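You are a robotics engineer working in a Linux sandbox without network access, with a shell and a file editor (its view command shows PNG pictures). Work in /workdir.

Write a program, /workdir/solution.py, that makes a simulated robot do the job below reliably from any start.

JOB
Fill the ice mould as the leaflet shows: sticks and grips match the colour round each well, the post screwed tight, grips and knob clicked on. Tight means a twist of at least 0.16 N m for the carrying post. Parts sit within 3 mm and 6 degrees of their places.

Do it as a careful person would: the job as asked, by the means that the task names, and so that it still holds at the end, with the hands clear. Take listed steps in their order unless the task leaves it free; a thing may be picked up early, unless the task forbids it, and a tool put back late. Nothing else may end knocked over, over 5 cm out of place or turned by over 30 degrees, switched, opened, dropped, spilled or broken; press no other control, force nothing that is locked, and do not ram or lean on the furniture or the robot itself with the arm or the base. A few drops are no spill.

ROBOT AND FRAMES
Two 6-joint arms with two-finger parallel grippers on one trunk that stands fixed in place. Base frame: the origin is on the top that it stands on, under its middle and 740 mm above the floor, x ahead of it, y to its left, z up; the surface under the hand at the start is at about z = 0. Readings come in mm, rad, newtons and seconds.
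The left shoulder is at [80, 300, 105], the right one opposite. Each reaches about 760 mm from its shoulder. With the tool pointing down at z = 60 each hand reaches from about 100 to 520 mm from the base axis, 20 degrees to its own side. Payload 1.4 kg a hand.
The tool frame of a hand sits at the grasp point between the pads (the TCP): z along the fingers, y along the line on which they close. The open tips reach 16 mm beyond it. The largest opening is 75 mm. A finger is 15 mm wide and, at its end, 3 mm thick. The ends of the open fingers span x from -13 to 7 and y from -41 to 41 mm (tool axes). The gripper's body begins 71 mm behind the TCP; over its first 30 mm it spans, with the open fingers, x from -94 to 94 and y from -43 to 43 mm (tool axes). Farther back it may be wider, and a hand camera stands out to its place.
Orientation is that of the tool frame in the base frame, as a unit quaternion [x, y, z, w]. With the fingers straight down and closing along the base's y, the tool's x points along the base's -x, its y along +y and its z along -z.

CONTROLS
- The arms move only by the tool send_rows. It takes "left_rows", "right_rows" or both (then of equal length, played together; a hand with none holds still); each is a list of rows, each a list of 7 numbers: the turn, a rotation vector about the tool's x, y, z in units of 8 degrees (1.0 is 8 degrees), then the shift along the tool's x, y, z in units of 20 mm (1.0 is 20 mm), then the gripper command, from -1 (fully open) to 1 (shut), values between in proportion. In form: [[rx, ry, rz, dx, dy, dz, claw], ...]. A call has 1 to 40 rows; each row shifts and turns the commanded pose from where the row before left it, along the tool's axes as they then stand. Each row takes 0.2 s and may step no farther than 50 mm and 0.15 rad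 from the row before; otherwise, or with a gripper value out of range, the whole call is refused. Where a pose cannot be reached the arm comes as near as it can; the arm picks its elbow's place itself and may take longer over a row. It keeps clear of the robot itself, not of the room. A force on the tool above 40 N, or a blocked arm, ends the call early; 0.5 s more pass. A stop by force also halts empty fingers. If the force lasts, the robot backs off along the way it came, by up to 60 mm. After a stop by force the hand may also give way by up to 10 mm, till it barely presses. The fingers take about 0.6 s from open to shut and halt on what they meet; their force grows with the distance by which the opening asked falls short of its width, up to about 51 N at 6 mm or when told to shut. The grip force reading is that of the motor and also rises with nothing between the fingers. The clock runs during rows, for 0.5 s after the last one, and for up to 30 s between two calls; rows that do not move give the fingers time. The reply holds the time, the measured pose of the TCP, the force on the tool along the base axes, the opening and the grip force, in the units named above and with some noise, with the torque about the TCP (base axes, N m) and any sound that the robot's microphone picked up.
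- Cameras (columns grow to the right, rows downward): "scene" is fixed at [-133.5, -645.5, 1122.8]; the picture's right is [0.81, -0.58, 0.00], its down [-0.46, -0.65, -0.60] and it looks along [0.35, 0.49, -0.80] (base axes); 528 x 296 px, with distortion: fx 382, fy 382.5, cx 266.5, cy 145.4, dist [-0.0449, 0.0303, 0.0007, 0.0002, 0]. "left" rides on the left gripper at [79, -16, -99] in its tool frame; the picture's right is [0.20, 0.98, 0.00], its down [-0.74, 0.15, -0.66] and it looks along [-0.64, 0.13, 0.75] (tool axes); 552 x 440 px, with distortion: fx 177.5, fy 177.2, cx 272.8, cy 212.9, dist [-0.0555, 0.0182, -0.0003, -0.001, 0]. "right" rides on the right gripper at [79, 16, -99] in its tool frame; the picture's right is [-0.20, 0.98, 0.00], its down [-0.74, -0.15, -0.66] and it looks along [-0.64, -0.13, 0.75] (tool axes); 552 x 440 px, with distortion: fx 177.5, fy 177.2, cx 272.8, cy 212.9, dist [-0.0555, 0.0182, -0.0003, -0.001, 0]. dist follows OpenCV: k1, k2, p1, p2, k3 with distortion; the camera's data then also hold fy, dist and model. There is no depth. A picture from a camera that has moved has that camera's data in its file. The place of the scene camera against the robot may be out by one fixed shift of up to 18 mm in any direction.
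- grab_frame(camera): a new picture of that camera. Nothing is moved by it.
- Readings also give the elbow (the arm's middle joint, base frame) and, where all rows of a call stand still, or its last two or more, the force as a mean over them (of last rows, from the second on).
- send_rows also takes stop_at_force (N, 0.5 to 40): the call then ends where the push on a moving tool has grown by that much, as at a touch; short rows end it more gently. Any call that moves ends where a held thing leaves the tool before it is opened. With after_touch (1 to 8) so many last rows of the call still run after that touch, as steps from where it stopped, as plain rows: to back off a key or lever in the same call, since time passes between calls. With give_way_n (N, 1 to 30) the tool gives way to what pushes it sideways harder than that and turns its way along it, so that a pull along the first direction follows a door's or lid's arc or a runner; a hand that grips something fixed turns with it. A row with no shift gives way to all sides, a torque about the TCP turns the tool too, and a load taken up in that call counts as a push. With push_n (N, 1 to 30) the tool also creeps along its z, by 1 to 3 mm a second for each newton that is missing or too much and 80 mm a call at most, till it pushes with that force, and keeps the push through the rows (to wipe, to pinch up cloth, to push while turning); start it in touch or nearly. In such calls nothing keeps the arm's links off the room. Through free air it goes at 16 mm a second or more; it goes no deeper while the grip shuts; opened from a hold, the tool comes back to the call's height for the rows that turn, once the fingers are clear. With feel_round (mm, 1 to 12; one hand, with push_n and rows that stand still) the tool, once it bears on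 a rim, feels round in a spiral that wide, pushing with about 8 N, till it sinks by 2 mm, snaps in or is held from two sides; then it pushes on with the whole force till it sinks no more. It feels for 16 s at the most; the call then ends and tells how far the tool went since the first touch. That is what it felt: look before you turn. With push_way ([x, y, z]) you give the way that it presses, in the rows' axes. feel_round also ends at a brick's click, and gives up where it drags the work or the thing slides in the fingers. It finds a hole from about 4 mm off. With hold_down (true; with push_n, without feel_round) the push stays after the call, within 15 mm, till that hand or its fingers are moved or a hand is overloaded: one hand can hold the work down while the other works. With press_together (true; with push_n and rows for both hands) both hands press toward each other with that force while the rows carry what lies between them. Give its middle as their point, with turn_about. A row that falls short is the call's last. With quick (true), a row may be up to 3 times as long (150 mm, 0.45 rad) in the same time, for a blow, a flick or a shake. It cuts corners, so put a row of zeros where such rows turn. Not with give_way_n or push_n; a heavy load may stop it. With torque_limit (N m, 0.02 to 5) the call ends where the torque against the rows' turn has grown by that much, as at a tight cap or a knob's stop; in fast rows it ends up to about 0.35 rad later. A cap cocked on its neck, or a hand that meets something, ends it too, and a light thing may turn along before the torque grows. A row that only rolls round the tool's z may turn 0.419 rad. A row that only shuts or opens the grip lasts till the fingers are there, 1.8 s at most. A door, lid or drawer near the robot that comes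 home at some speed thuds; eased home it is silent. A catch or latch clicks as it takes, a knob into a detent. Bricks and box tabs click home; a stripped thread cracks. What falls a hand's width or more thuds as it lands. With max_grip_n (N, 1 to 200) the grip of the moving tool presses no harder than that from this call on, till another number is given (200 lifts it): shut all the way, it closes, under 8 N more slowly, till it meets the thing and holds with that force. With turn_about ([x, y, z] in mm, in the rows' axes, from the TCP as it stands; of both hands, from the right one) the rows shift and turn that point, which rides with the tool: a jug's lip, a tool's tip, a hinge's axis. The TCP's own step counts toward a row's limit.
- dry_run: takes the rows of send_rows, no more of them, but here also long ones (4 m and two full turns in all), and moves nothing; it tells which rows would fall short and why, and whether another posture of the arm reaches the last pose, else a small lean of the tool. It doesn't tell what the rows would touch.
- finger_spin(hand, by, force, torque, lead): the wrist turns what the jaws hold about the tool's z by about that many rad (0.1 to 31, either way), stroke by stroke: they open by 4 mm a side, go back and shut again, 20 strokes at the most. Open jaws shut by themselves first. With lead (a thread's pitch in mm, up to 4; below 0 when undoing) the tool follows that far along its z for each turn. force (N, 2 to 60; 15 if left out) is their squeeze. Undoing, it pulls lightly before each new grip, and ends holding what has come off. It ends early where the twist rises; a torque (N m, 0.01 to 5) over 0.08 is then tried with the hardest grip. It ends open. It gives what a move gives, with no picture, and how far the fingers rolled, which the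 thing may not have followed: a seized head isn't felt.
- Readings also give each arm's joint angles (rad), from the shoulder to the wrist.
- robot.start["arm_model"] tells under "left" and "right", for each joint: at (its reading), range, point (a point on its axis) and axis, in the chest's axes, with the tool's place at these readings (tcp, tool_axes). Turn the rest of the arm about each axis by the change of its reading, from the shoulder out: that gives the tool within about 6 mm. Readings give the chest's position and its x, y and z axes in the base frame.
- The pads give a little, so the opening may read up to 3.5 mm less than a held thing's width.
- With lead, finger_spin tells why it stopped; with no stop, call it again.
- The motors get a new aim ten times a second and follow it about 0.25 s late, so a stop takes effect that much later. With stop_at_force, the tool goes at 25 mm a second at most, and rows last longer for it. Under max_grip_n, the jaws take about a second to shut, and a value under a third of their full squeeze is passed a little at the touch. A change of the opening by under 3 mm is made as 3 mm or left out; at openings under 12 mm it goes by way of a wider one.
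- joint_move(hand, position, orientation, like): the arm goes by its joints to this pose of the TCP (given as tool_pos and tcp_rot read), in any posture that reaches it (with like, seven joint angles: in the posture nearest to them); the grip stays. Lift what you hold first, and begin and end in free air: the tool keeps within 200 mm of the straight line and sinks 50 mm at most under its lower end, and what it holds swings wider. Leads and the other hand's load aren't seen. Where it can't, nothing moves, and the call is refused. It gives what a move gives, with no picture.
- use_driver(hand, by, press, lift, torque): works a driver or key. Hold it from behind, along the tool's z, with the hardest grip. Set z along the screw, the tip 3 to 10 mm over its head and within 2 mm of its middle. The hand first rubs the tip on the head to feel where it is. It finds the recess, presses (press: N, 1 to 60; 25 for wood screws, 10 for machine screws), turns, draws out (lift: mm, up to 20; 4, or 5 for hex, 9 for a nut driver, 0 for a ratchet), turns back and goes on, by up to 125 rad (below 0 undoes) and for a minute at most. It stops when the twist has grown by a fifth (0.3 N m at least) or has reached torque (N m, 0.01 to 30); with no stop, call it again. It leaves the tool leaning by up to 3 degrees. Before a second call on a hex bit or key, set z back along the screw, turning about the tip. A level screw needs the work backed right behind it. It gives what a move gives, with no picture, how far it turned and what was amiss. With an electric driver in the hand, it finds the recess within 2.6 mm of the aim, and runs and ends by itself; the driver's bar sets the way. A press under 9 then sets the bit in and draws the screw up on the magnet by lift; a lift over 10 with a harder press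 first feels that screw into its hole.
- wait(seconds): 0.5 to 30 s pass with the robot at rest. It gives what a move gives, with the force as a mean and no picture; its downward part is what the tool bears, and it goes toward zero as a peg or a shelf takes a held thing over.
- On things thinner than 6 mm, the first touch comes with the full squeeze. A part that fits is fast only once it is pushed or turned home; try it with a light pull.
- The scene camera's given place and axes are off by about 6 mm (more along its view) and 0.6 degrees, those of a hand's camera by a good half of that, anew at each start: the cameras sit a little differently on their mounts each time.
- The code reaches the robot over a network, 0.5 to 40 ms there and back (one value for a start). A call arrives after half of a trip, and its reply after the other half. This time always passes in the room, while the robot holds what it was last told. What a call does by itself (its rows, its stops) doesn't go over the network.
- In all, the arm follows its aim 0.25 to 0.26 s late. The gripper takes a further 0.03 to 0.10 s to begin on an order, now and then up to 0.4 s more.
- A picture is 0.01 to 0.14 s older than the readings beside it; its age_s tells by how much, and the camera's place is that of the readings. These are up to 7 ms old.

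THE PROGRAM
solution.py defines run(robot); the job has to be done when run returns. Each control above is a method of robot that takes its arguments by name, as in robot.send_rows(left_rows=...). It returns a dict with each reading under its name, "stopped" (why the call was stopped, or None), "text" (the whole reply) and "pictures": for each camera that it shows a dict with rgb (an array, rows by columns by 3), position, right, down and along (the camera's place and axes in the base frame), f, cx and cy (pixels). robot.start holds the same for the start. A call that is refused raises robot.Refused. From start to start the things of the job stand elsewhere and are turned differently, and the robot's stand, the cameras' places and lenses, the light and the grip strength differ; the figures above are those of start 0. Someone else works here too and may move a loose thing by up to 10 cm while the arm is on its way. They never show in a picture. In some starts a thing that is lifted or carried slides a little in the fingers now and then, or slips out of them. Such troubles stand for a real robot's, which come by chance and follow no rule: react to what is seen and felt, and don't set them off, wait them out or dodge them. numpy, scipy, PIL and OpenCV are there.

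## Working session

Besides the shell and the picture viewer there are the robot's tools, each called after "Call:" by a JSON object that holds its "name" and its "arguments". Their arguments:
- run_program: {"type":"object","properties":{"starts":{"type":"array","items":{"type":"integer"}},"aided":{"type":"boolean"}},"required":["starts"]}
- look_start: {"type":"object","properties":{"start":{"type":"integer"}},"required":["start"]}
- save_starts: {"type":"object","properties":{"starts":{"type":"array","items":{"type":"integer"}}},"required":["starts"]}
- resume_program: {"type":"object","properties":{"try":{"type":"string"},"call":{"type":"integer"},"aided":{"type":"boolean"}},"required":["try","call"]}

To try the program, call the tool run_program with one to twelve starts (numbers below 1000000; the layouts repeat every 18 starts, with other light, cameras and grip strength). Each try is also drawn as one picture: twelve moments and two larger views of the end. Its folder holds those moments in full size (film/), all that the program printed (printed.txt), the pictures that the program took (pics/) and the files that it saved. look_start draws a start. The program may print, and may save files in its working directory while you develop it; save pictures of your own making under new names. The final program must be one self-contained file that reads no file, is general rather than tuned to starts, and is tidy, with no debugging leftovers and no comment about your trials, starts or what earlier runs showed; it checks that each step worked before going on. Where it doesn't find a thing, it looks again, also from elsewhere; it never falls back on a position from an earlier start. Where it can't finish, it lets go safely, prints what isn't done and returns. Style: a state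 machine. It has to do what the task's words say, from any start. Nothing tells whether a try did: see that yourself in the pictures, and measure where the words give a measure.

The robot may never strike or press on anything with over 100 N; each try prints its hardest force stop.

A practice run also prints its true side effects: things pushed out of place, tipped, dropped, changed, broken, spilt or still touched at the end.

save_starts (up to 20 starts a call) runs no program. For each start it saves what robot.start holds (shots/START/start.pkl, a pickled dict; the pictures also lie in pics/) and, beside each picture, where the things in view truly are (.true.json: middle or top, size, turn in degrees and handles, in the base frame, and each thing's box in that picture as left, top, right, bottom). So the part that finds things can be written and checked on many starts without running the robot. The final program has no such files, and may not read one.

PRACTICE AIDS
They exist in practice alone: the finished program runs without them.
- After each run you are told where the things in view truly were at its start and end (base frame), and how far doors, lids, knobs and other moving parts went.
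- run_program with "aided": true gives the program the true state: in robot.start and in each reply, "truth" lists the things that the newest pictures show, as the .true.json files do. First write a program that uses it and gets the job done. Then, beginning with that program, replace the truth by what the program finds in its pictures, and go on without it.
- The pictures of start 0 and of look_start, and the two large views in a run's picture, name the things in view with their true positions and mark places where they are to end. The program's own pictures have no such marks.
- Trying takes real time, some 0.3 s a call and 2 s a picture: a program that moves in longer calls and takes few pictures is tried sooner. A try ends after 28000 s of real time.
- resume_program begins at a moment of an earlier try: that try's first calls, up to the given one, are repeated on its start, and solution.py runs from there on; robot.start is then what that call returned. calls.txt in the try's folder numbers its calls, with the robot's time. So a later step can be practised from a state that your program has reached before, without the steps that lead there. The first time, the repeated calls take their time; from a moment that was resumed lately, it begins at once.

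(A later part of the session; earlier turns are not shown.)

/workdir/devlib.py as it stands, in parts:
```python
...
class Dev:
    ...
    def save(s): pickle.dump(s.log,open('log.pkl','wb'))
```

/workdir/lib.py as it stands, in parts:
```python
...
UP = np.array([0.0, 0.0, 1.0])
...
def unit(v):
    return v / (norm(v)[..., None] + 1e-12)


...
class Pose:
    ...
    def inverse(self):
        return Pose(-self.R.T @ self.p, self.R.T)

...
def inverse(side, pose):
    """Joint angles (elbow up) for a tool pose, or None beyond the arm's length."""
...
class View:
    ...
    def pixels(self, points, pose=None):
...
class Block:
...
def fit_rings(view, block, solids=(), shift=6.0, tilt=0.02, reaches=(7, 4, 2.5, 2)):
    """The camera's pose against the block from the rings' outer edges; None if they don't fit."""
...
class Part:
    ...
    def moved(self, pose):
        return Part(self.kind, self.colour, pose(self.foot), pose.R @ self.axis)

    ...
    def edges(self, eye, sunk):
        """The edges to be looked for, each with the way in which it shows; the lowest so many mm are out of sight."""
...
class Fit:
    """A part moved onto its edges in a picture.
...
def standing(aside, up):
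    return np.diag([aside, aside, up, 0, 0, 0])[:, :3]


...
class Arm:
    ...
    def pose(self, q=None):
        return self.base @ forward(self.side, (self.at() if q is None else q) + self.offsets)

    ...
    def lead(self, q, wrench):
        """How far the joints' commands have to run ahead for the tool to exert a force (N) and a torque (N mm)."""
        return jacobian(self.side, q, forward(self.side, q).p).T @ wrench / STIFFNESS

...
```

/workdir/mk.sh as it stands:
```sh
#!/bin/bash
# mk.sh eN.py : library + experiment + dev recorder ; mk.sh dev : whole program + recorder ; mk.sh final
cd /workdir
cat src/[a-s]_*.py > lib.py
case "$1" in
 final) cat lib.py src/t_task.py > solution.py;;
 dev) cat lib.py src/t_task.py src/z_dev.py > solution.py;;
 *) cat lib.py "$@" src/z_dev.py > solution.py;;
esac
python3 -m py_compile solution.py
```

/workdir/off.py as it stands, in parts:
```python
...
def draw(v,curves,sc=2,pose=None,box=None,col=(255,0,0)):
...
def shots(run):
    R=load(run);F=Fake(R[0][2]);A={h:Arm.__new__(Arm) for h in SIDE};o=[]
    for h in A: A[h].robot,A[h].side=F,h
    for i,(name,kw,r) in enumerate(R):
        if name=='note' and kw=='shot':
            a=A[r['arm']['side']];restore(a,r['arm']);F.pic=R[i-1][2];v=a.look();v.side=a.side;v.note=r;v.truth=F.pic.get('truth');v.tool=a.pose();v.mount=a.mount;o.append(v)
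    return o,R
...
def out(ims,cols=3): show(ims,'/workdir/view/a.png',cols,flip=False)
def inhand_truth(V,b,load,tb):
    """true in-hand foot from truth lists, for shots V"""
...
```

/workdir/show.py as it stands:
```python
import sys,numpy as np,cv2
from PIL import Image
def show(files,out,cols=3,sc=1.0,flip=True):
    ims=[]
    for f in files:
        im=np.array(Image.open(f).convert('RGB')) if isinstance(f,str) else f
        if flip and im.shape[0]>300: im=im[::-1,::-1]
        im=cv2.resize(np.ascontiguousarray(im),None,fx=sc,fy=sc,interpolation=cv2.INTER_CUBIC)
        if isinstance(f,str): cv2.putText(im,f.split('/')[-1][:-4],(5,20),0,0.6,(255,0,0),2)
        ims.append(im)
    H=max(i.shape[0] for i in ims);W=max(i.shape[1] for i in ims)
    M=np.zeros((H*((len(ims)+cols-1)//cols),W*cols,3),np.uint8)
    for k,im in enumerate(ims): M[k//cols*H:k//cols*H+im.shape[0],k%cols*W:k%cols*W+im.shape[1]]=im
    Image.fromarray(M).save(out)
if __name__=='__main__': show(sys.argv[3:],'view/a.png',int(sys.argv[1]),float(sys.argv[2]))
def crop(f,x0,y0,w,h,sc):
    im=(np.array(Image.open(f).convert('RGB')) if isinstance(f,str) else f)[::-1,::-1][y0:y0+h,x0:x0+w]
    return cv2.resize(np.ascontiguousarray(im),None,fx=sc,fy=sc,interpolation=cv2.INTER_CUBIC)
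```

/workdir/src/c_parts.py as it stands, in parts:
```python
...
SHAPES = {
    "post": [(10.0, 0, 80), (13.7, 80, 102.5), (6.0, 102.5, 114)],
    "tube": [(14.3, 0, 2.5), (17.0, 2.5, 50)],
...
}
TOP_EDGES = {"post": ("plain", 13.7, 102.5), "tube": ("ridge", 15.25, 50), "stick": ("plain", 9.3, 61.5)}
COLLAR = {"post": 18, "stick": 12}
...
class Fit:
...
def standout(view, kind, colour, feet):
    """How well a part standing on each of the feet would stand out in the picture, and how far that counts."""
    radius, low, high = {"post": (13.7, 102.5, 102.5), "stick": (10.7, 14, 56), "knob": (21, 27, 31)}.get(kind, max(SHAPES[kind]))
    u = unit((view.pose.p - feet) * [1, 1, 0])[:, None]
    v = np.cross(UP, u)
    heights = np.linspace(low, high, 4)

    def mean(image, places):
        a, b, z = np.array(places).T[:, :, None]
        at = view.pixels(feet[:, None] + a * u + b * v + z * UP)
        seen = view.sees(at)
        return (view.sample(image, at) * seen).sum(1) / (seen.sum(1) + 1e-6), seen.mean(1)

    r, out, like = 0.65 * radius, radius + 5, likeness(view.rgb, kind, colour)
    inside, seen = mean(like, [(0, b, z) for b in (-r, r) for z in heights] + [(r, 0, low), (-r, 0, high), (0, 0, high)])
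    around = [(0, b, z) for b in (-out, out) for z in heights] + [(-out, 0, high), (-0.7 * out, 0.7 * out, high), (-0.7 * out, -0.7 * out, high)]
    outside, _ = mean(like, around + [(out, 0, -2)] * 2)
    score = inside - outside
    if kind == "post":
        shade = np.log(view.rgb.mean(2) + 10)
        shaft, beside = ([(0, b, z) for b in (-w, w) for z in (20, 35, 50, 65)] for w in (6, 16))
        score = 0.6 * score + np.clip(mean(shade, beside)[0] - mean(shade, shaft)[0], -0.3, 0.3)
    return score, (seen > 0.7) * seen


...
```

```bash
cd /workdir; cat runs/015_start0/log.txt
```

```text
headings -0.5499999999999987 2.100000000000003
  in hand: foot [ 0.11 -0.04 -1.38] axis [ -2.83  -7.52 999.97] shown 0.68 agreed 0.87 tool [35.18 -0.91 89.08]
  block err [-0.56 -0.68  1.05] [ 0.5   1.35 -0.36] 1.00
[ 0.44  0.82 16.7 ]
   TRUE carrying post [354.0, -14.0, 106.0] yaw 17.0 tilt 0 [49.0, 163.0] {}
down [-1.17 -0.95 11.77] [9.  6.2 5.7]
0 0.44 [-0.04  0.35 12.19] twist -0.16 lag 0.001 F [7.9 4.3 3.5] T [-0.03, 0.15, 0.07]
0 0.88 [ 0.24  0.9  12.15] twist -0.07 lag 0.001 F [8.5 5.9 3.3] T [-0.06, 0.19, 0.07]
0 1.33 [ 2.47  0.79 11.11] twist 0.06 lag -0.002 F [6.8 5.2 2.2] T [-0.1, 0.17, 0.11]
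0 1.77 [ 2.53  0.71 10.48] twist 0.02 lag -0.002 F [-5.1 -8.5 -5.2] T [0.15, -0.05, 0.06]
0 2.21 [2.   0.33 9.1 ] twist -0.08 lag -0.002 F [-5.4 -8.  -5. ] T [0.14, -0.01, 0.1]
0 2.65 [ 1.39 -0.67  8.32] twist 0.79 lag -0.006 F [ -6.1 -10.3  -6. ] T [0.18, 0.01, 0.09]
   TRUE carrying post [352.0, -11.0, 97.0] yaw -135.0 tilt 0 [40.0, 155.0] {}
   TRUE freezer block [353.0, -12.0, 22.0] yaw -84.0 tilt 0 [0.0, 44.0] {}
back [-1.35 -0.9   7.49]
regrip [0.06 0.63 7.19] 26.9
CHECKPOINT 61
1 3.09 [2.45 1.66 7.16] twist 0.00 lag -0.009 F [8.5 4.7 4.2] T [0.22, -0.03, 0.12]
1 3.53 [2.65 1.29 7.28] twist -0.02 lag -0.010 F [6.3 3.9 2.6] T [0.06, -0.01, 0.11]
1 3.98 [2.85 0.57 7.  ] twist 0.06 lag -0.008 F [6.1 5.  2.6] T [-0.4, 0.15, 0.07]
1 4.42 [ 1.66 -0.03  6.8 ] twist 0.18 lag -0.013 F [-4.3 -6.3  0.5] T [-0.21, 0.06, 0.11]
1 4.86 [ 1.63 -0.32  6.6 ] twist 0.29 lag -0.017 F [-6.8 -8.   0.7] T [0.08, -0.29, 0.07]
1 5.30 [ 0.07 -0.54  6.26] twist 0.37 lag -0.025 F [-5.3 -7.2 -0.6] T [-0.31, 0.33, 0.11]
   TRUE carrying post [353.0, -12.0, 90.0] yaw 74.0 tilt 0 [33.0, 147.0] {}
   TRUE freezer block [353.0, -12.0, 22.0] yaw -84.0 tilt 0 [0.0, 44.0] {}
back [-1.02 -0.34  5.95]
regrip [-0.11  0.42  6.21] 27.0
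2 5.74 [2.12 1.38 5.99] twist -0.20 lag 0.000 F [7.8 3.6 4.6] T [0.13, 0.13, 0.13]
2 6.18 [2.27 0.68 6.12] twist -0.05 lag -0.004 F [7.5 4.5 4.5] T [0.01, 0.1, 0.13]
2 6.63 [2.23 0.15 6.15] twist 0.16 lag -0.014 F [7.  6.8 4.3] T [-0.23, 0.08, 0.09]
2 7.07 [ 1.01 -0.11  5.98] twist 0.05 lag -0.012 F [-3.3 -5.4  0.3] T [-0.23, 0.08, 0.12]
2 7.51 [0.26 0.23 5.76] twist 0.18 lag -0.017 F [-4.9 -7.3  0. ] T [-0.23, 0.19, 0.14]
2 7.95 [-0.22 -0.1   5.53] twist -0.03 lag -0.014 F [-5.4 -8.   0.9] T [-0.26, 0.11, 0.1]
   TRUE carrying post [353.0, -12.0, 89.0] yaw -77.0 tilt 0 [32.0, 146.0] {}
   TRUE freezer block [353.0, -12.0, 22.0] yaw -84.0 tilt 0 [0.0, 44.0] {}
back [ 0.11 -1.94  4.7 ]
regrip [ 1.29 -0.74  5.28] 26.9
3 8.39 [ 2.24 -0.26  5.47] twist 0.07 lag -0.008 F [7.7 5.6 5.2] T [0.03, -0.05, 0.13]
3 8.83 [ 1.69 -0.96  5.22] twist 0.16 lag -0.012 F [6.5 5.3 5.1] T [-0.18, 0.0, 0.12]
3 9.28 [ 0.67 -1.22  5.17] twist 0.08 lag -0.007 F [6.  5.  4.3] T [-0.16, 0.06, 0.11]
3 9.72 [-0.64 -0.79  5.17] twist 0.11 lag -0.011 F [-5.8 -6.5  0.6] T [-0.13, 0.11, 0.17]
3 10.16 [-1.51 -0.22  4.91] twist -0.09 lag -0.014 F [-5.7 -7.5  0.6] T [-0.05, 0.01, 0.11]
3 10.60 [-2.1   0.78  4.61] twist -0.38 lag -0.013 F [-5.2 -8.1  0.5] T [-0.09, 0.18, 0.09]
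   TRUE carrying post [353.0, -12.0, 89.0] yaw 133.0 tilt 0 [32.0, 146.0] {}
   TRUE freezer block [353.0, -12.0, 22.0] yaw -84.0 tilt 0 [0.0, 44.0] {}
back [1.39 0.32 5.33]
regrip [1.01 0.38 5.29] 26.9
4 11.04 [1.99 0.86 5.34] twist -0.01 lag -0.008 F [6.8 3.6 3.9] T [0.08, 0.01, 0.1]
4 11.48 [ 2.38 -0.14  5.39] twist 0.07 lag -0.008 F [7.1 5.8 4.1] T [0.02, -0.06, 0.15]
4 11.93 [ 2.16 -0.55  5.47] twist 0.16 lag -0.014 F [5.5 4.7 3.6] T [-0.06, -0.17, 0.14]
4 12.37 [ 0.78 -0.69  5.18] twist 0.11 lag -0.017 F [-4.7 -6.9 -0.1] T [-0.29, 0.08, 0.15]
4 12.81 [-0.26 -0.33  4.92] twist -0.30 lag -0.014 F [-5.4 -7.3  0.1] T [-0.1, 0.02, 0.14]
4 13.25 [-0.97 -0.53  4.51] twist -0.21 lag -0.019 F [-4.7 -7.7  0.2] T [-0.27, 0.29, 0.12]
   TRUE carrying post [353.0, -12.0, 88.0] yaw -17.0 tilt 0 [31.0, 145.0] {}
   TRUE freezer block [353.0, -12.0, 22.0] yaw -84.0 tilt 0 [0.0, 44.0] {}
back [ 0.42 -0.96  5.08]
regrip [ 1.48 -0.24  5.3 ] 26.9
5 13.69 [2.43 0.22 5.26] twist 0.09 lag -0.008 F [7.1 3.7 4.3] T [0.21, -0.04, 0.11]
5 14.13 [ 1.66 -0.31  5.12] twist 0.16 lag -0.013 F [5.9 4.1 3.3] T [0.05, -0.09, 0.15]
5 14.58 [ 1.69 -1.39  5.13] twist 0.17 lag -0.012 F [6.2 6.3 5.8] T [-0.37, 0.15, 0.13]
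5 15.02 [ 0.76 -1.68  5.01] twist 0.13 lag -0.015 F [-5.9 -5.7  0.4] T [-0.22, -0.01, 0.15]
5 15.46 [-0.55 -0.24  4.86] twist 0.23 lag -0.021 F [-5.4 -6.9  0.9] T [-0.37, 0.23, 0.12]
5 15.90 [-1.82  0.64  4.52] twist -0.03 lag -0.023 F [-5.2 -7.9  0.3] T [-0.11, 0.34, 0.15]
   TRUE carrying post [353.0, -12.0, 88.0] yaw -169.0 tilt 0 [30.0, 145.0] {}
   TRUE freezer block [353.0, -12.0, 22.0] yaw -84.0 tilt 0 [0.0, 44.0] {}
back [ 0.72 -0.31  6.01]
regrip [ 0.85 -0.22  6.1 ] 26.9
6 16.34 [2.27 0.36 5.95] twist 0.49 lag -0.011 F [8.2 5.6 4.2] T [0.0, 0.03, 0.11]
6 16.78 [ 2.16 -0.25  5.86] twist 0.21 lag -0.008 F [6.5 5.9 5. ] T [0.05, -0.14, 0.16]
6 17.23 [ 1.93 -0.96  5.92] twist 0.17 lag -0.012 F [5.  6.  5.3] T [-0.14, -0.16, 0.17]
6 17.67 [ 1.6  -1.39  5.48] twist 0.04 lag -0.015 F [-5.3 -7.3 -0.1] T [-0.13, -0.14, 0.15]
6 18.11 [ 1.06 -0.74  5.52] twist 0.24 lag -0.026 F [-4.2 -6.4  0.4] T [-0.33, 0.11, 0.11]
6 18.55 [-0.16 -0.6   5.37] twist -0.33 lag -0.022 F [-5.5 -7.8  0. ] T [-0.18, 0.08, 0.11]
   TRUE carrying post [353.0, -12.0, 87.0] yaw 41.0 tilt 0 [30.0, 144.0] {}
   TRUE freezer block [353.0, -12.0, 22.0] yaw -84.0 tilt 0 [0.0, 44.0] {}
back [ 0.25 -0.95  4.32]
regrip [0.94 0.71 5.44] 26.8
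7 18.99 [2.53 1.32 5.27] twist 0.16 lag -0.012 F [8.2 4.5 3.7] T [0.13, -0.07, 0.15]
7 19.43 [2.46 0.13 5.36] twist 0.32 lag -0.015 F [6.5 5.6 4.4] T [0.06, -0.2, 0.2]
7 19.88 [ 2.55 -0.62  5.25] twist 0.16 lag -0.014 F [6.1 5.9 3.9] T [-0.09, -0.19, 0.16]
7 20.32 [ 1.98 -0.66  5.12] twist -0.00 lag -0.013 F [-5.3 -7.3  0. ] T [0.02, -0.21, 0.17]
7 20.76 [ 1.43 -1.1   4.88] twist 0.12 lag -0.018 F [-5.7 -6.4 -0.5] T [-0.32, 0.2, 0.16]
7 21.20 [ 0.29 -1.11  4.81] twist -0.61 lag -0.015 F [-6.4 -8.4 -0.1] T [-0.06, -0.05, 0.14]
   TRUE carrying post [353.0, -12.0, 86.0] yaw -110.0 tilt 0 [29.0, 143.0] {}
   TRUE freezer block [353.0, -12.0, 22.0] yaw -84.0 tilt 0 [0.0, 44.0] {}
back [ 0.97 -0.8   4.67]
regrip [ 1.29 -0.71  4.59] 26.9
over [-2.91  1.34  4.15] twist 0.07 lag -0.020 F [-4.4 -7.8 -0.1] T [-0.19, 0.4, 0.11]
over [-1.84  1.91  4.27] twist -0.12 lag -0.017 F [-6.1 -8.4  0.1] T [0.03, 0.37, 0.1]
   TRUE carrying post [353.0, -12.0, 86.0] yaw 75.0 tilt 0 [29.0, 143.0] {}
   TRUE freezer block [353.0, -12.0, 22.0] yaw -84.0 tilt 0 [0.0, 44.0] {}
Traceback (most recent call last):
  File "solution.py", line 1047, in run
    try: _run(rec)
         ~~~~^^^^^
  File "solution.py", line 1024, in run
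    a.follow([a.at()],learn=False);let_go(robot,a,44)
                                   ~~~~~~^^^^^^^^^^^^
  File "solution.py", line 992, in let_go
    a.weight=0;a.jaws(opening);a.move(a.pose().shifted(UP*35),learn=False)
                               ~~~~~~^^^^^^^^^^^^^^^^^^^^^^^^^^^^^^^^^^^^^
  File "solution.py", line 710, in move
    self.follow(self.paced([q for a, b in zip(poses, poses[1:]) for q in self.line(a, b)], speed), **options)
                                                                         ~~~~~~~~~^^^^^^
  File "solution.py", line 692, in line
    raise Trouble("a pose is out of the %s arm's reach" % self.side)
<run_path>.Trouble: a pose is out of the right arm's reach
```

```bash
cd /workdir
cat > g9.py <<'E'
from off import *
V,R=shots('015');V0,R0=shots('010')
d=[r for n,k,r in R0 if n=='note' and k=='cal'][0];b=Block(*d['block']);ld=Part('post',None,*d['load'])
ims=[]
for v,z in ((V[1],40),(V[4],32),(V[-1],29)):
    f=fit_rings(v,b,[ld.moved(v.tool)],shift=4,tilt=.01,reaches=(7,4,2.5,2));v.pose=f[0]
    e=Part('post',None,[*b.centre[:2],z+1.5]);c=v.pixels(e.foot+62*UP)
    ims.append(draw(v,[np.vstack([x[1][0] for x in e.edges(v.pose.p,-1)])],6,box=(c[0],c[1],80,190)))
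    g=Fit(v,e,standing(4,4));print(g.part.foot-e.foot,g.agreed,unit(e.foot+60*UP-v.pose.p))
out(ims,3)
E
python3 g9.py
```

```text
[ 0.19 -0.64 -0.56] 0.6612903225806451 [ 0.61 -0.5  -0.62]
[-0.24  0.1   1.01] 0.6031746031746031 [ 0.6  -0.49 -0.63]
[-0.27 -0.09 -3.38] 0.6814814814814815 [ 0.43 -0.63 -0.65]
```

View /workdir/view/a.png

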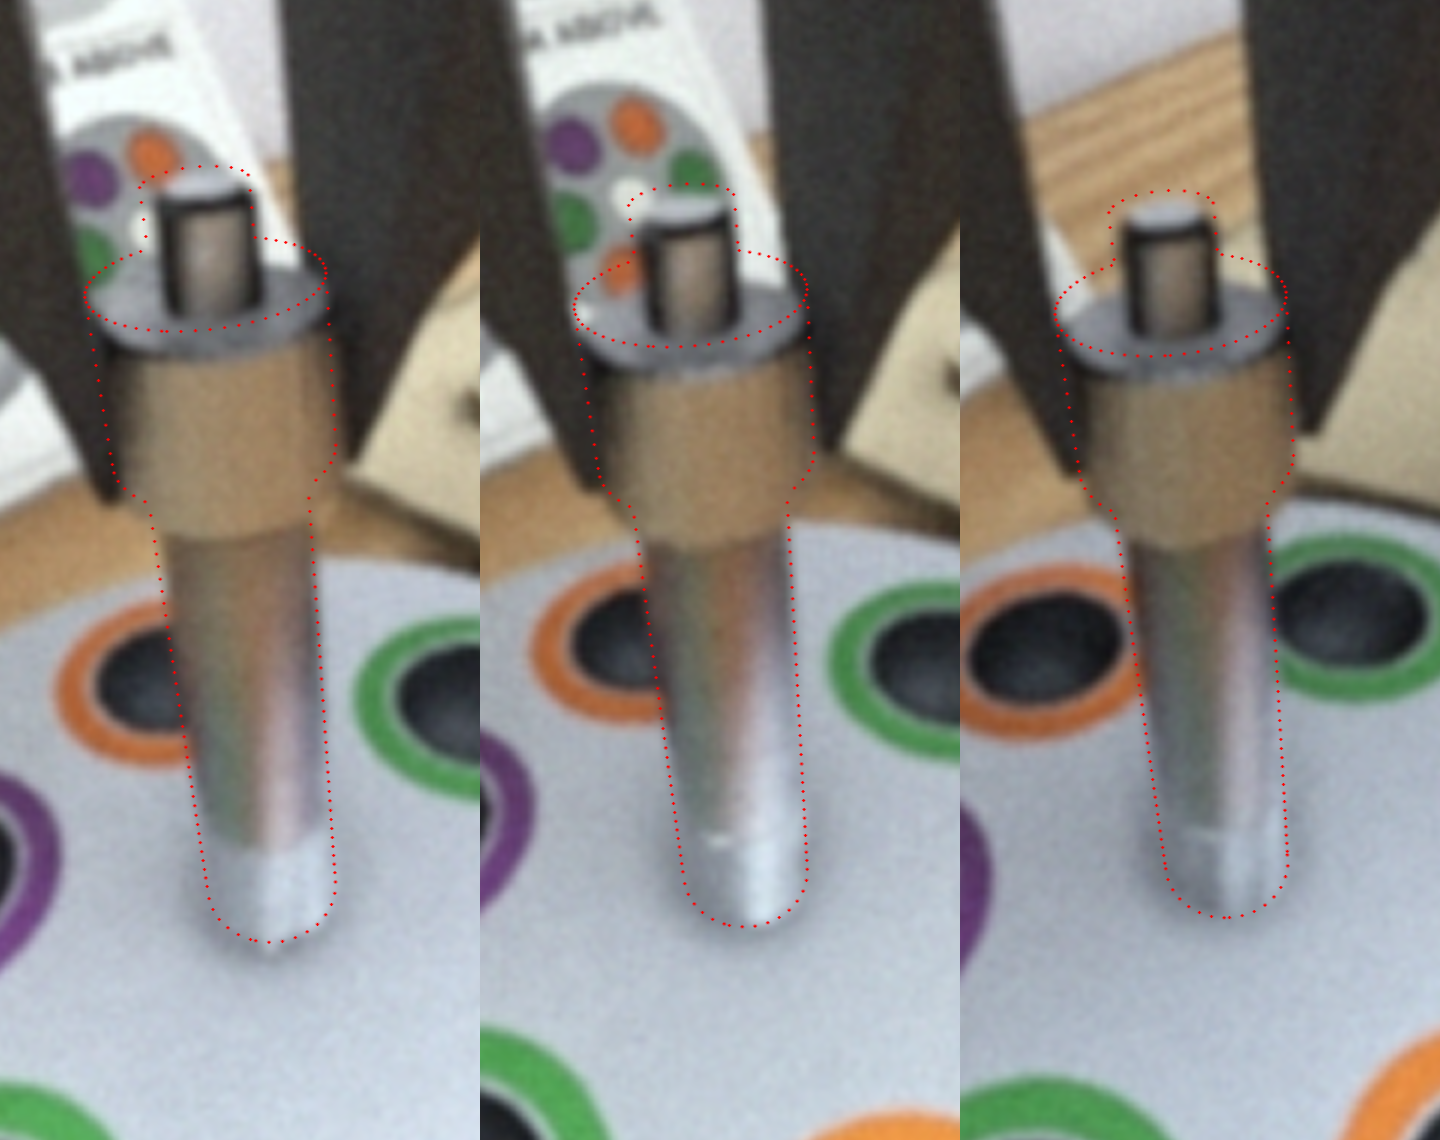

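```bash
cd /workdir && sed -i 's/"post": \[(10.0, 0, 80), (13.7, 80, 102.5), (6.0, 102.5, 114)\]/"post": [(9.7, 0, 79), (13.6, 79, 100), (5.0, 100, 114)]/; s/"post": ("plain", 13.7, 102.5)/"post": ("plain", 13.3, 100)/; s/"post": (13.7, 102.5, 102.5)/"post": (13.6, 100, 100)/' src/c_parts.py && ./mk.sh x_cal.py x_han.py e12.py && cat > g9.py <<'E'
from off import *
V,R=shots('015');V0,R0=shots('010')
d=[r for n,k,r in R0 if n=='note' and k=='cal'][0];b=Block(*d['block']);ld=Part('post',None,*d['load'])
C=inhand_truth(V0[3:5]+V[:1],b,ld,None);print(C);mid=C.mean(0)
for v in V0[2:5]+V[:1]:
    T=v.tool;x,y,z=T.R.T;o=np.zeros(3)
    spread=np.array([[*3*x,*o],[*.5*y,*o],[*3*z,*o],[*o,*.01*x],[*o,*.012*y],[*o,*.01*z]]).T
    ax=unit(np.array([-np.sin(.419),0,-np.cos(.419)]))
    f=Fit(v,Part('post',None,mid-57*ax,ax).moved(T),spread);n=f.part.moved(T.inverse());print('  ',n.foot+57*n.axis-mid,(n.axis-ax)*1000,'%.2f %.2f'%(f.shown,f.agreed),n.foot)
for v in V0[:2]:
    f=Fit(v,Part('post',None,[435,-212.5,4]),standing(4,4),[],18,(7,5,3,2));print('standing',f.part.foot,f.agreed)
print('grasp: foot from truth',V0[2].tool(mid-57*ax)-[0,0,32.8])
for v in V[1:]:
    z=[t for t in v.truth if 'post' in t['name']][0]['centre'][2]-57
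    f=fit_rings(v,b,[ld.moved(v.tool)],shift=4,tilt=.01,reaches=(7,4,2.5,2));v.pose=f[0]
    e=Part('post',None,[*b.centre[:2],z]);g=Fit(v,e,standing(4,4));print(z,g.part.foot-e.foot,g.agreed)
E
python3 g9.py
```

```text
[[13.71 -0.12 34.25]
 [13.49  0.21 34.17]
 [13.98 -0.71 33.51]]
   [-0.92 -0.32 -0.59] [-1.73  0.05  0.77] 0.69 0.78 [36.1  -0.53 85.41]
   [-1.35 -0.07 -0.09] [-4.6   8.09  2.1 ] 0.69 0.82 [35.82 -0.73 85.83]
   [-1.14 -0.01 -0.46] [-3.54  6.85  1.61] 0.69 0.83 [35.98 -0.61 85.5 ]
   [-1.29 -0.31  0.02] [-3.13  0.4   1.4 ] 0.70 0.83 [35.8  -0.54 85.98]
standing [ 433.22 -213.31    8.  ] 0.7841726618705036
standing [ 435.63 -213.      6.99] 0.5510204081632653
grasp: foot from truth [ 434.91 -212.89    5.49]
40.0 [ 1.1  -1.3  -0.79] 0.703125
33.0 [ 0.91 -0.96  0.01] 0.664179104477612
32.0 [ 0.75 -0.78  0.77] 0.6666666666666666
32.0 [ 0.75 -0.79  0.16] 0.6230769230769231
31.0 [ 0.49 -0.57  0.84] 0.7045454545454546
31.0 [-0.15 -0.07  0.6 ] 0.631578947368421
30.0 [-0.46  0.24  1.71] 0.6766917293233082
29.0 [-0.45  0.1   1.76] 0.6742424242424242
29.0 [-1.43  1.77  1.68] 0.6590909090909091
```

```bash
cd /workdir && grep -h -i -o ".\{0,80\}short.\{0,160\}" runs/00[1-5]*/printed.txt runs/00*/log.txt 2>/dev/null | sort | uniq | head -5; python3 - <<'E'
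from PIL import Image
import glob
a=Image.open('/workdir/runs/014_start0/film.png');print(a.size)
fs=sorted(glob.glob('/workdir/runs/014_start0/film/*'));print(fs)
im=Image.open(fs[6]);print(im.size);im.save('/workdir/view/a.png')
E
```

```text
as far as the arm can: row 2 (row 2: joint 4 at its end (1 is at the shoulder); short by 30.0 mm and 0.0 rad)
r as the arm can: row 2 (row 2: the arm can't take that pose from this posture; short by 25.0 mm and 0.052 rad)"]
(1280, 1000)
['/workdir/runs/014_start0/film/00_89s.png', '/workdir/runs/014_start0/film/01_94s.png', '/workdir/runs/014_start0/film/02_102s.png', '/workdir/runs/014_start0/film/03_102s.png', '/workdir/runs/014_start0/film/04_110s.png', '/workdir/runs/014_start0/film/05_116s.png', '/workdir/runs/014_start0/film/06_123s.png', '/workdir/runs/014_start0/film/07_130s.png', '/workdir/runs/014_start0/film/08_138s.png', '/workdir/runs/014_start0/film/09_138s.png', '/workdir/runs/014_start0/film/10_146s.png', '/workdir/runs/014_start0/film/11_151s.png']
(640, 400)
```

View /workdir/view/a.png

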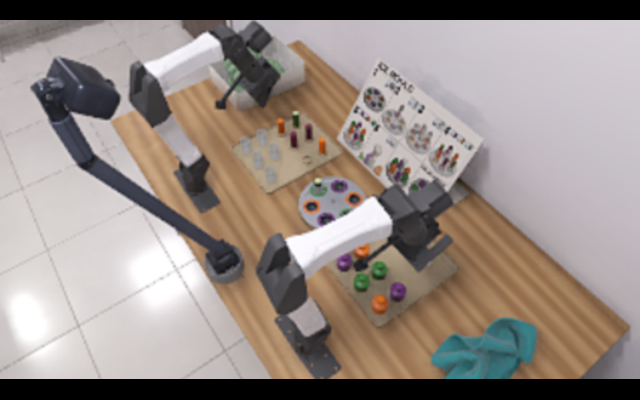

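```bash
cd /workdir && cat mk.sh && wc -l src/*.py x_*.py && cat src/a_geom.py src/b_vision.py
```

```text
#!/bin/bash
# mk.sh eN.py : library + experiment + dev recorder ; mk.sh dev : whole program + recorder ; mk.sh final
cd /workdir
cat src/[a-s]_*.py > lib.py
case "$1" in
 final) cat lib.py src/t_task.py > solution.py;;
 dev) cat lib.py src/t_task.py src/z_dev.py > solution.py;;
 *) cat lib.py "$@" src/z_dev.py > solution.py;;
esac
python3 -m py_compile solution.py
  141 src/a_geom.py
  154 src/b_vision.py
  216 src/c_parts.py
   68 src/d_hand.py
  180 src/e_arm.py
   67 src/f_plan.py
   27 src/z_dev.py
   97 x_cal.py
   69 x_han.py
 1019 total
"""Fills the ice mould in the leaflet's order: post, tubes, sticks, grips, knob."""
import cv2
import numpy as np
from scipy.optimize import least_squares
from scipy.sparse.csgraph import dijkstra
from scipy.spatial.transform import Rotation

# ---------------------------------------------------------------- geometry (mm, rad)

UP = np.array([0.0, 0.0, 1.0])
FINGERS_DOWN = np.diag([-1.0, 1.0, -1.0])
SIDE = {"left": 1, "right": -1}

UPPER_ARM, FOREARM, FOREARM_RISE, WRIST_DROP = 264.0, np.hypot(245, 60), np.arctan2(60, 245), 74.0
WRIST_TO_TCP = np.array([44.0, 0.0, 166.3])
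JOINT_MIN = np.array([-2.583, -1.536, 0.33, -1.536, 0.035, -2.059])
JOINT_MAX = np.array([3.019, 2.059, 3.054, 1.536, 3.107, 2.059])


def rot_x(a):
    c, s = np.cos(a), np.sin(a)
    return np.array([[1, 0, 0], [0, c, -s], [0, s, c]])


def rot_y(a):
    c, s = np.cos(a), np.sin(a)
    return np.array([[c, 0, s], [0, 1, 0], [-s, 0, c]])


def rot_z(a):
    c, s = np.cos(a), np.sin(a)
    return np.array([[c, -s, 0], [s, c, 0], [0, 0, 1]])


def rot(vector):
    return cv2.Rodrigues(np.asarray(vector, float))[0]


def rotvec(matrix):
    return Rotation.from_matrix(matrix).as_rotvec()


def norm(v):
    return np.linalg.norm(v, axis=-1)


def unit(v):
    return v / (norm(v)[..., None] + 1e-12)


def wrap(angle, period=2 * np.pi):
    return (angle + period / 2) % period - period / 2


def level(angle):
    """Horizontal unit vector(s) with this heading."""
    return np.stack([np.cos(angle), np.sin(angle), np.zeros_like(angle)], -1)


def attitude(heading, lean):
    """Tool orientation: jaws level, fingers leaning from straight down toward the heading."""
    return rot_z(heading) @ rot_y(-lean) @ FINGERS_DOWN


class Pose:
    def __init__(self, p, R):
        self.p, self.R = np.array(p, float), R

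    def __matmul__(self, other):
        return Pose(self.p + self.R @ other.p, self.R @ other.R)

    def __call__(self, points):
        return np.asarray(points, float) @ self.R.T + self.p

    def inverse(self):
        return Pose(-self.R.T @ self.p, self.R.T)

    def shifted(self, by):
        return Pose(self.p + by, self.R)

    def turned(self, vector, about):
        R = rot(vector)
        return Pose(about + R @ (self.p - about), R @ self.R)

    def toward(self, other, share):
        return Pose(self.p + share * (other.p - self.p), rot(share * rotvec(other.R @ self.R.T)) @ self.R)


def chain(side, q):
    """The tool's pose, and a point on and the direction of each joint's axis."""
    s = SIDE[side]
    base = np.array([60.0, 300.0 * s, 105.0])
    R0 = rot_z(-s * q[0])
    shoulder = base + 20 * R0[:, 0]
    R = R0 @ rot_y(q[1])
    elbow = shoulder + UPPER_ARM * R[:, 2]
    R = R @ rot_y(q[2] - np.pi / 2)
    pitch = elbow + R @ [245.0, 0.0, 60.0]
    R3 = R @ rot_y(q[3] - np.pi / 2)
    wrist = pitch - WRIST_DROP * R3[:, 2]
    R4 = R3 @ rot_x(s * (q[4] - np.pi / 2))
    R = R4 @ rot_z(s * q[5]) @ FINGERS_DOWN
    points = np.array([base, shoulder, elbow, pitch, wrist, wrist])
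    axes = np.array([-s * UP, R0[:, 1], R0[:, 1], R0[:, 1], s * R3[:, 0], s * R4[:, 2]])
    return Pose(wrist + R @ WRIST_TO_TCP, R), points, axes


def forward(side, q):
    return chain(side, q)[0]


def jacobian(side, q, point):
    _, points, axes = chain(side, q)
    return np.vstack([np.cross(axes, point - points).T, axes.T])


def inverse(side, pose):
    """Joint angles (elbow up) for a tool pose, or None beyond the arm's length."""
    s = SIDE[side]
    wrist = pose.p - pose.R @ WRIST_TO_TCP - [60.0, 300.0 * s, 105.0]
    swing = np.arctan2(wrist[1], wrist[0])
    M = rot_z(-swing) @ pose.R @ FINGERS_DOWN
    pitch = np.arctan2(M[0, 2], M[2, 2])
    x = np.hypot(wrist[0], wrist[1]) - 20 + WRIST_DROP * np.sin(pitch)
    z = wrist[2] + WRIST_DROP * np.cos(pitch)
    span = np.hypot(x, z)
    if not 30 < span < UPPER_ARM + FOREARM:
        return None
    upper = np.arctan2(z, x) + np.arccos((UPPER_ARM ** 2 + span ** 2 - FOREARM ** 2) / (2 * UPPER_ARM * span))
    fore = FOREARM_RISE - np.arctan2(z - UPPER_ARM * np.sin(upper), x - UPPER_ARM * np.cos(upper))
    return np.array([-s * swing, np.pi / 2 - upper, fore + upper, pitch - fore + np.pi / 2,
                     np.pi / 2 - s * np.arcsin(M[1, 2]), s * np.arctan2(M[1, 0], M[1, 1])])


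def joint_room(q):
    return -1.0 if q is None else min((q - JOINT_MIN).min(), (JOINT_MAX - q).min())


class Trouble(Exception):
    """A step can't go on as planned."""


# ---------------------------------------------------------------- pictures

BLOCK_RADIUS, BLOCK_TOP, WELL_CIRCLE, RING_RADIUS, TRAY_TOP = 100.0, 30.0, 63.7, 25.1, 4.0


class View:
    """A picture, its lens, and the best known pose of its camera."""

    def __init__(self, picture):
        rgb = picture["rgb"].astype(np.float32)
        cast = rgb[385:435, 235:285].mean((0, 1)) * [0.975, 1.0, 1.01]   # the gripper's grey body
        self.rgb = (rgb * cast.mean() / cast).astype(np.float32)
        self.focal = np.array([picture["f"], picture.get("fy", picture["f"])])
        self.centre = np.array([picture["cx"], picture["cy"]])
        self.dist = np.array(picture.get("dist", np.zeros(5)), float)
        u, _, v = np.linalg.svd(np.array([picture["right"], picture["down"], picture["along"]], float).T)
        self.pose = Pose(picture["position"], u @ v)
        self.free = np.ones(self.rgb.shape[:2], np.float32)
        self.free[:4] = self.free[-4:] = self.free[:, :4] = self.free[:, -4:] = 0

    def pixels(self, points, pose=None):
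        pose = pose or self.pose
        local = (np.asarray(points, float) - pose.p) @ pose.R
        depth = np.maximum(local[..., 2], 1e-3)
        x, y = np.clip(local[..., 0] / depth, -9, 9), np.clip(local[..., 1] / depth, -9, 9)
        k1, k2, p1, p2, k3 = self.dist
        r2 = np.minimum(x * x + y * y, 5.0)
        gain = 1 + r2 * (k1 + r2 * (k2 + r2 * k3))
        return np.stack([x * gain + 2 * p1 * x * y + p2 * (r2 + 2 * x * x),
                         y * gain + p1 * (r2 + 2 * y * y) + 2 * p2 * x * y], -1) * self.focal + self.centre

    def sample(self, image, pixels):
        flat = pixels.reshape(-1, 2).astype(np.float32)
        count = len(flat)
        flat = np.vstack([flat, np.zeros((1024 - count % 1024, 2), np.float32)]).reshape(-1, 1024, 2)
        values = cv2.remap(image, flat, None, cv2.INTER_LINEAR, borderMode=cv2.BORDER_REPLICATE)
        return values.reshape(-1, *image.shape[2:])[:count].reshape(pixels.shape[:-1] + image.shape[2:])

    def sees(self, pixels):
        return self.sample(self.free, pixels) > 0.99

    def shows(self, points, pixels, solids, margin):
        """Which points are neither behind the hand nor behind one of the solids."""
        shown = self.sees(pixels)
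        for solid in solids:
            shown &= ~solid.blocks(self.pose.p, points, margin)
        return shown

    def across(self, points, tangents, outward, pose=None):
        """Pixels of points on a curve, and the curve's outward normals in the picture."""
        at = self.pixels(points, pose)
        along = self.pixels(points + 0.1 * tangents, pose) - at
        normals = unit(np.stack([along[..., 1], -along[..., 0]], -1))
        sign = ((self.pixels(points + 0.1 * outward, pose) - at) * normals).sum(-1)
        return at, normals * np.where(sign < 0, -1.0, 1.0)[..., None]

    def profiles(self, image, at, normals, reach):
        """Offsets along the normals, and the image's step (inside less outside) at each of them."""
        offsets = np.arange(-reach - 1, reach + 1.01, 0.25)
        values = self.sample(image, at[:, None] + offsets[:, None] * normals[:, None])
        return offsets[4:-4], values[:, :-8] - values[:, 8:]

    def saturation(self):
        return 1 - (self.rgb.min(2) + 12) / (self.rgb.max(2) + 12)


def peaks(offsets, strength, preference=1.0):
    """Place (finer than a pixel) and height of the best peak in each row."""
    best = (strength * preference).argmax(1)
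    rows = np.arange(len(best))
    for _ in range(4):
        near = np.clip(best[:, None] + [0, -1, 1], 0, len(offsets) - 1)
        best = near[rows, strength[rows[:, None], near].argmax(1)]
    height = strength[rows, best]
    window = np.pad(strength, ((0, 0), (5, 5)))[rows[:, None], best[:, None] + np.arange(11)]
    weight = np.maximum(window - 0.6 * height[:, None], 0)
    place = offsets[best] + 0.25 * (weight @ np.arange(-5, 6)) / (weight.sum(1) + 1e-9)
    return place, np.where((best > 0) & (best < len(offsets) - 1), height, 0.0)


def robust_step(slopes, errors, weights, prior_root, prior_errors, scale):
    """One outlier-proof least-squares step with a Gaussian prior; also gives the information matrix."""
    step = np.zeros(slopes.shape[1])
    for _ in range(6):
        w = weights / (1 + ((errors - slopes @ step) / scale) ** 2) ** 2
        information = slopes.T @ (slopes * w[:, None]) + prior_root.T @ prior_root
        step = np.linalg.solve(information, slopes.T @ (w * errors) + prior_root.T @ prior_root @ prior_errors)
    return step, information


class Block:
    def __init__(self, x, y, turn):
        self.centre, self.turn = np.array([x, y, BLOCK_TOP]), turn

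    def well(self, k):
        return self.centre + WELL_CIRCLE * level(self.turn + np.asarray(k) * np.pi / 3)

    def frame(self):
        return Pose(self.centre, rot_z(self.turn))


def search_block(view, pose):
    """How well six coloured rings stand out at their best place in the picture, and that place."""
    cell, origin = 2.0, np.array([60.0, -380.0])
    x, y = np.meshgrid(origin[0] + cell * np.arange(260), origin[1] + cell * np.arange(360), indexing="ij")
    at = view.pixels(np.stack([x, y, np.full_like(x, BLOCK_TOP)], -1), pose)
    seen = view.sees(at)
    coloured = np.clip((view.sample(view.saturation(), at) - 0.22) / 0.13, 0, 1)
    radius = cell * np.hypot(*np.mgrid[-18:19, -18:19])

    def share(image, inner, outer):
        kernel = ((radius > inner) & (radius < outer)).astype(np.float32)
        return cv2.filter2D(image.astype(np.float32), -1, kernel / kernel.sum())

    ring = share(coloured * seen, 18.5, 25) - share(np.where(seen, coloured, 1), 27, 34)
    ring = cv2.blur(cv2.dilate(np.maximum(ring, 0), np.ones((3, 3))), (3, 3))
    padded, best = np.pad(ring, 40), (-1.0, None)
    for turn in np.radians(np.arange(0, 60, 2.0)):
        shifts = np.round(Block(0, 0, turn).well(np.arange(6))[:, :2] / cell).astype(int) + 40
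        score = sum(padded[i:i + 260, j:j + 360] for i, j in shifts) / 6
        if score.max() > best[0]:
            best = (score.max(), Block(*(origin + cell * np.array(np.unravel_index(score.argmax(), score.shape))), turn))
    return best


def fit_rings(view, block, solids=(), shift=6.0, tilt=0.02, reaches=(7, 4, 2.5, 2)):
    """The camera's pose against the block from the rings' outer edges; None if they don't fit."""
    outward = np.tile(level(np.arange(60) * np.pi / 30), (6, 1))
    points = np.repeat(block.well(np.arange(6)), 60, 0) + RING_RADIUS * outward
    tangents = np.cross(UP, outward)
    chroma = view.rgb.max(2) - view.rgb.min(2)
    prior = np.diag([1 / shift, 1 / shift, 1 / shift, 1 / tilt, 1 / tilt, 1 / max(tilt, shift / 150), 1 / 0.15])
    total, pose = np.zeros(7), view.pose
    for reach in reaches:
        at, normals = view.across(points, tangents, outward, pose)
        open_ = view.shows(points, at, solids, 2.0)
        if open_.sum() < 30:
            return None
        at, normals, used = at[open_], normals[open_], points[open_]
        errors, height = peaks(*view.profiles(chroma, at, normals, reach))
        errors -= total[6]
        found = height > 10
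        moves = [pose.shifted(0.01 * e) for e in np.eye(3)] + [pose.turned(1e-4 * e, block.centre) for e in np.eye(3)]
        slopes = np.stack([((view.pixels(used, moved) - at) * normals).sum(1) / size
                           for moved, size in zip(moves, [0.01] * 3 + [1e-4] * 3)] + [np.ones(len(at))], 1)
        step, information = robust_step(slopes, errors, found / 0.3 ** 2, prior, -total, max(reach / 2.5, 0.7))
        total += step
        pose = view.pose.turned(total[3:6], block.centre).shifted(total[:3])
    agree = found & (abs(errors - slopes @ step) < 0.6)
    if agree.sum() < 30 or agree.mean() < 0.55:
        return None
    return pose, np.linalg.inv(information)[:6, :6], agree.mean()
```

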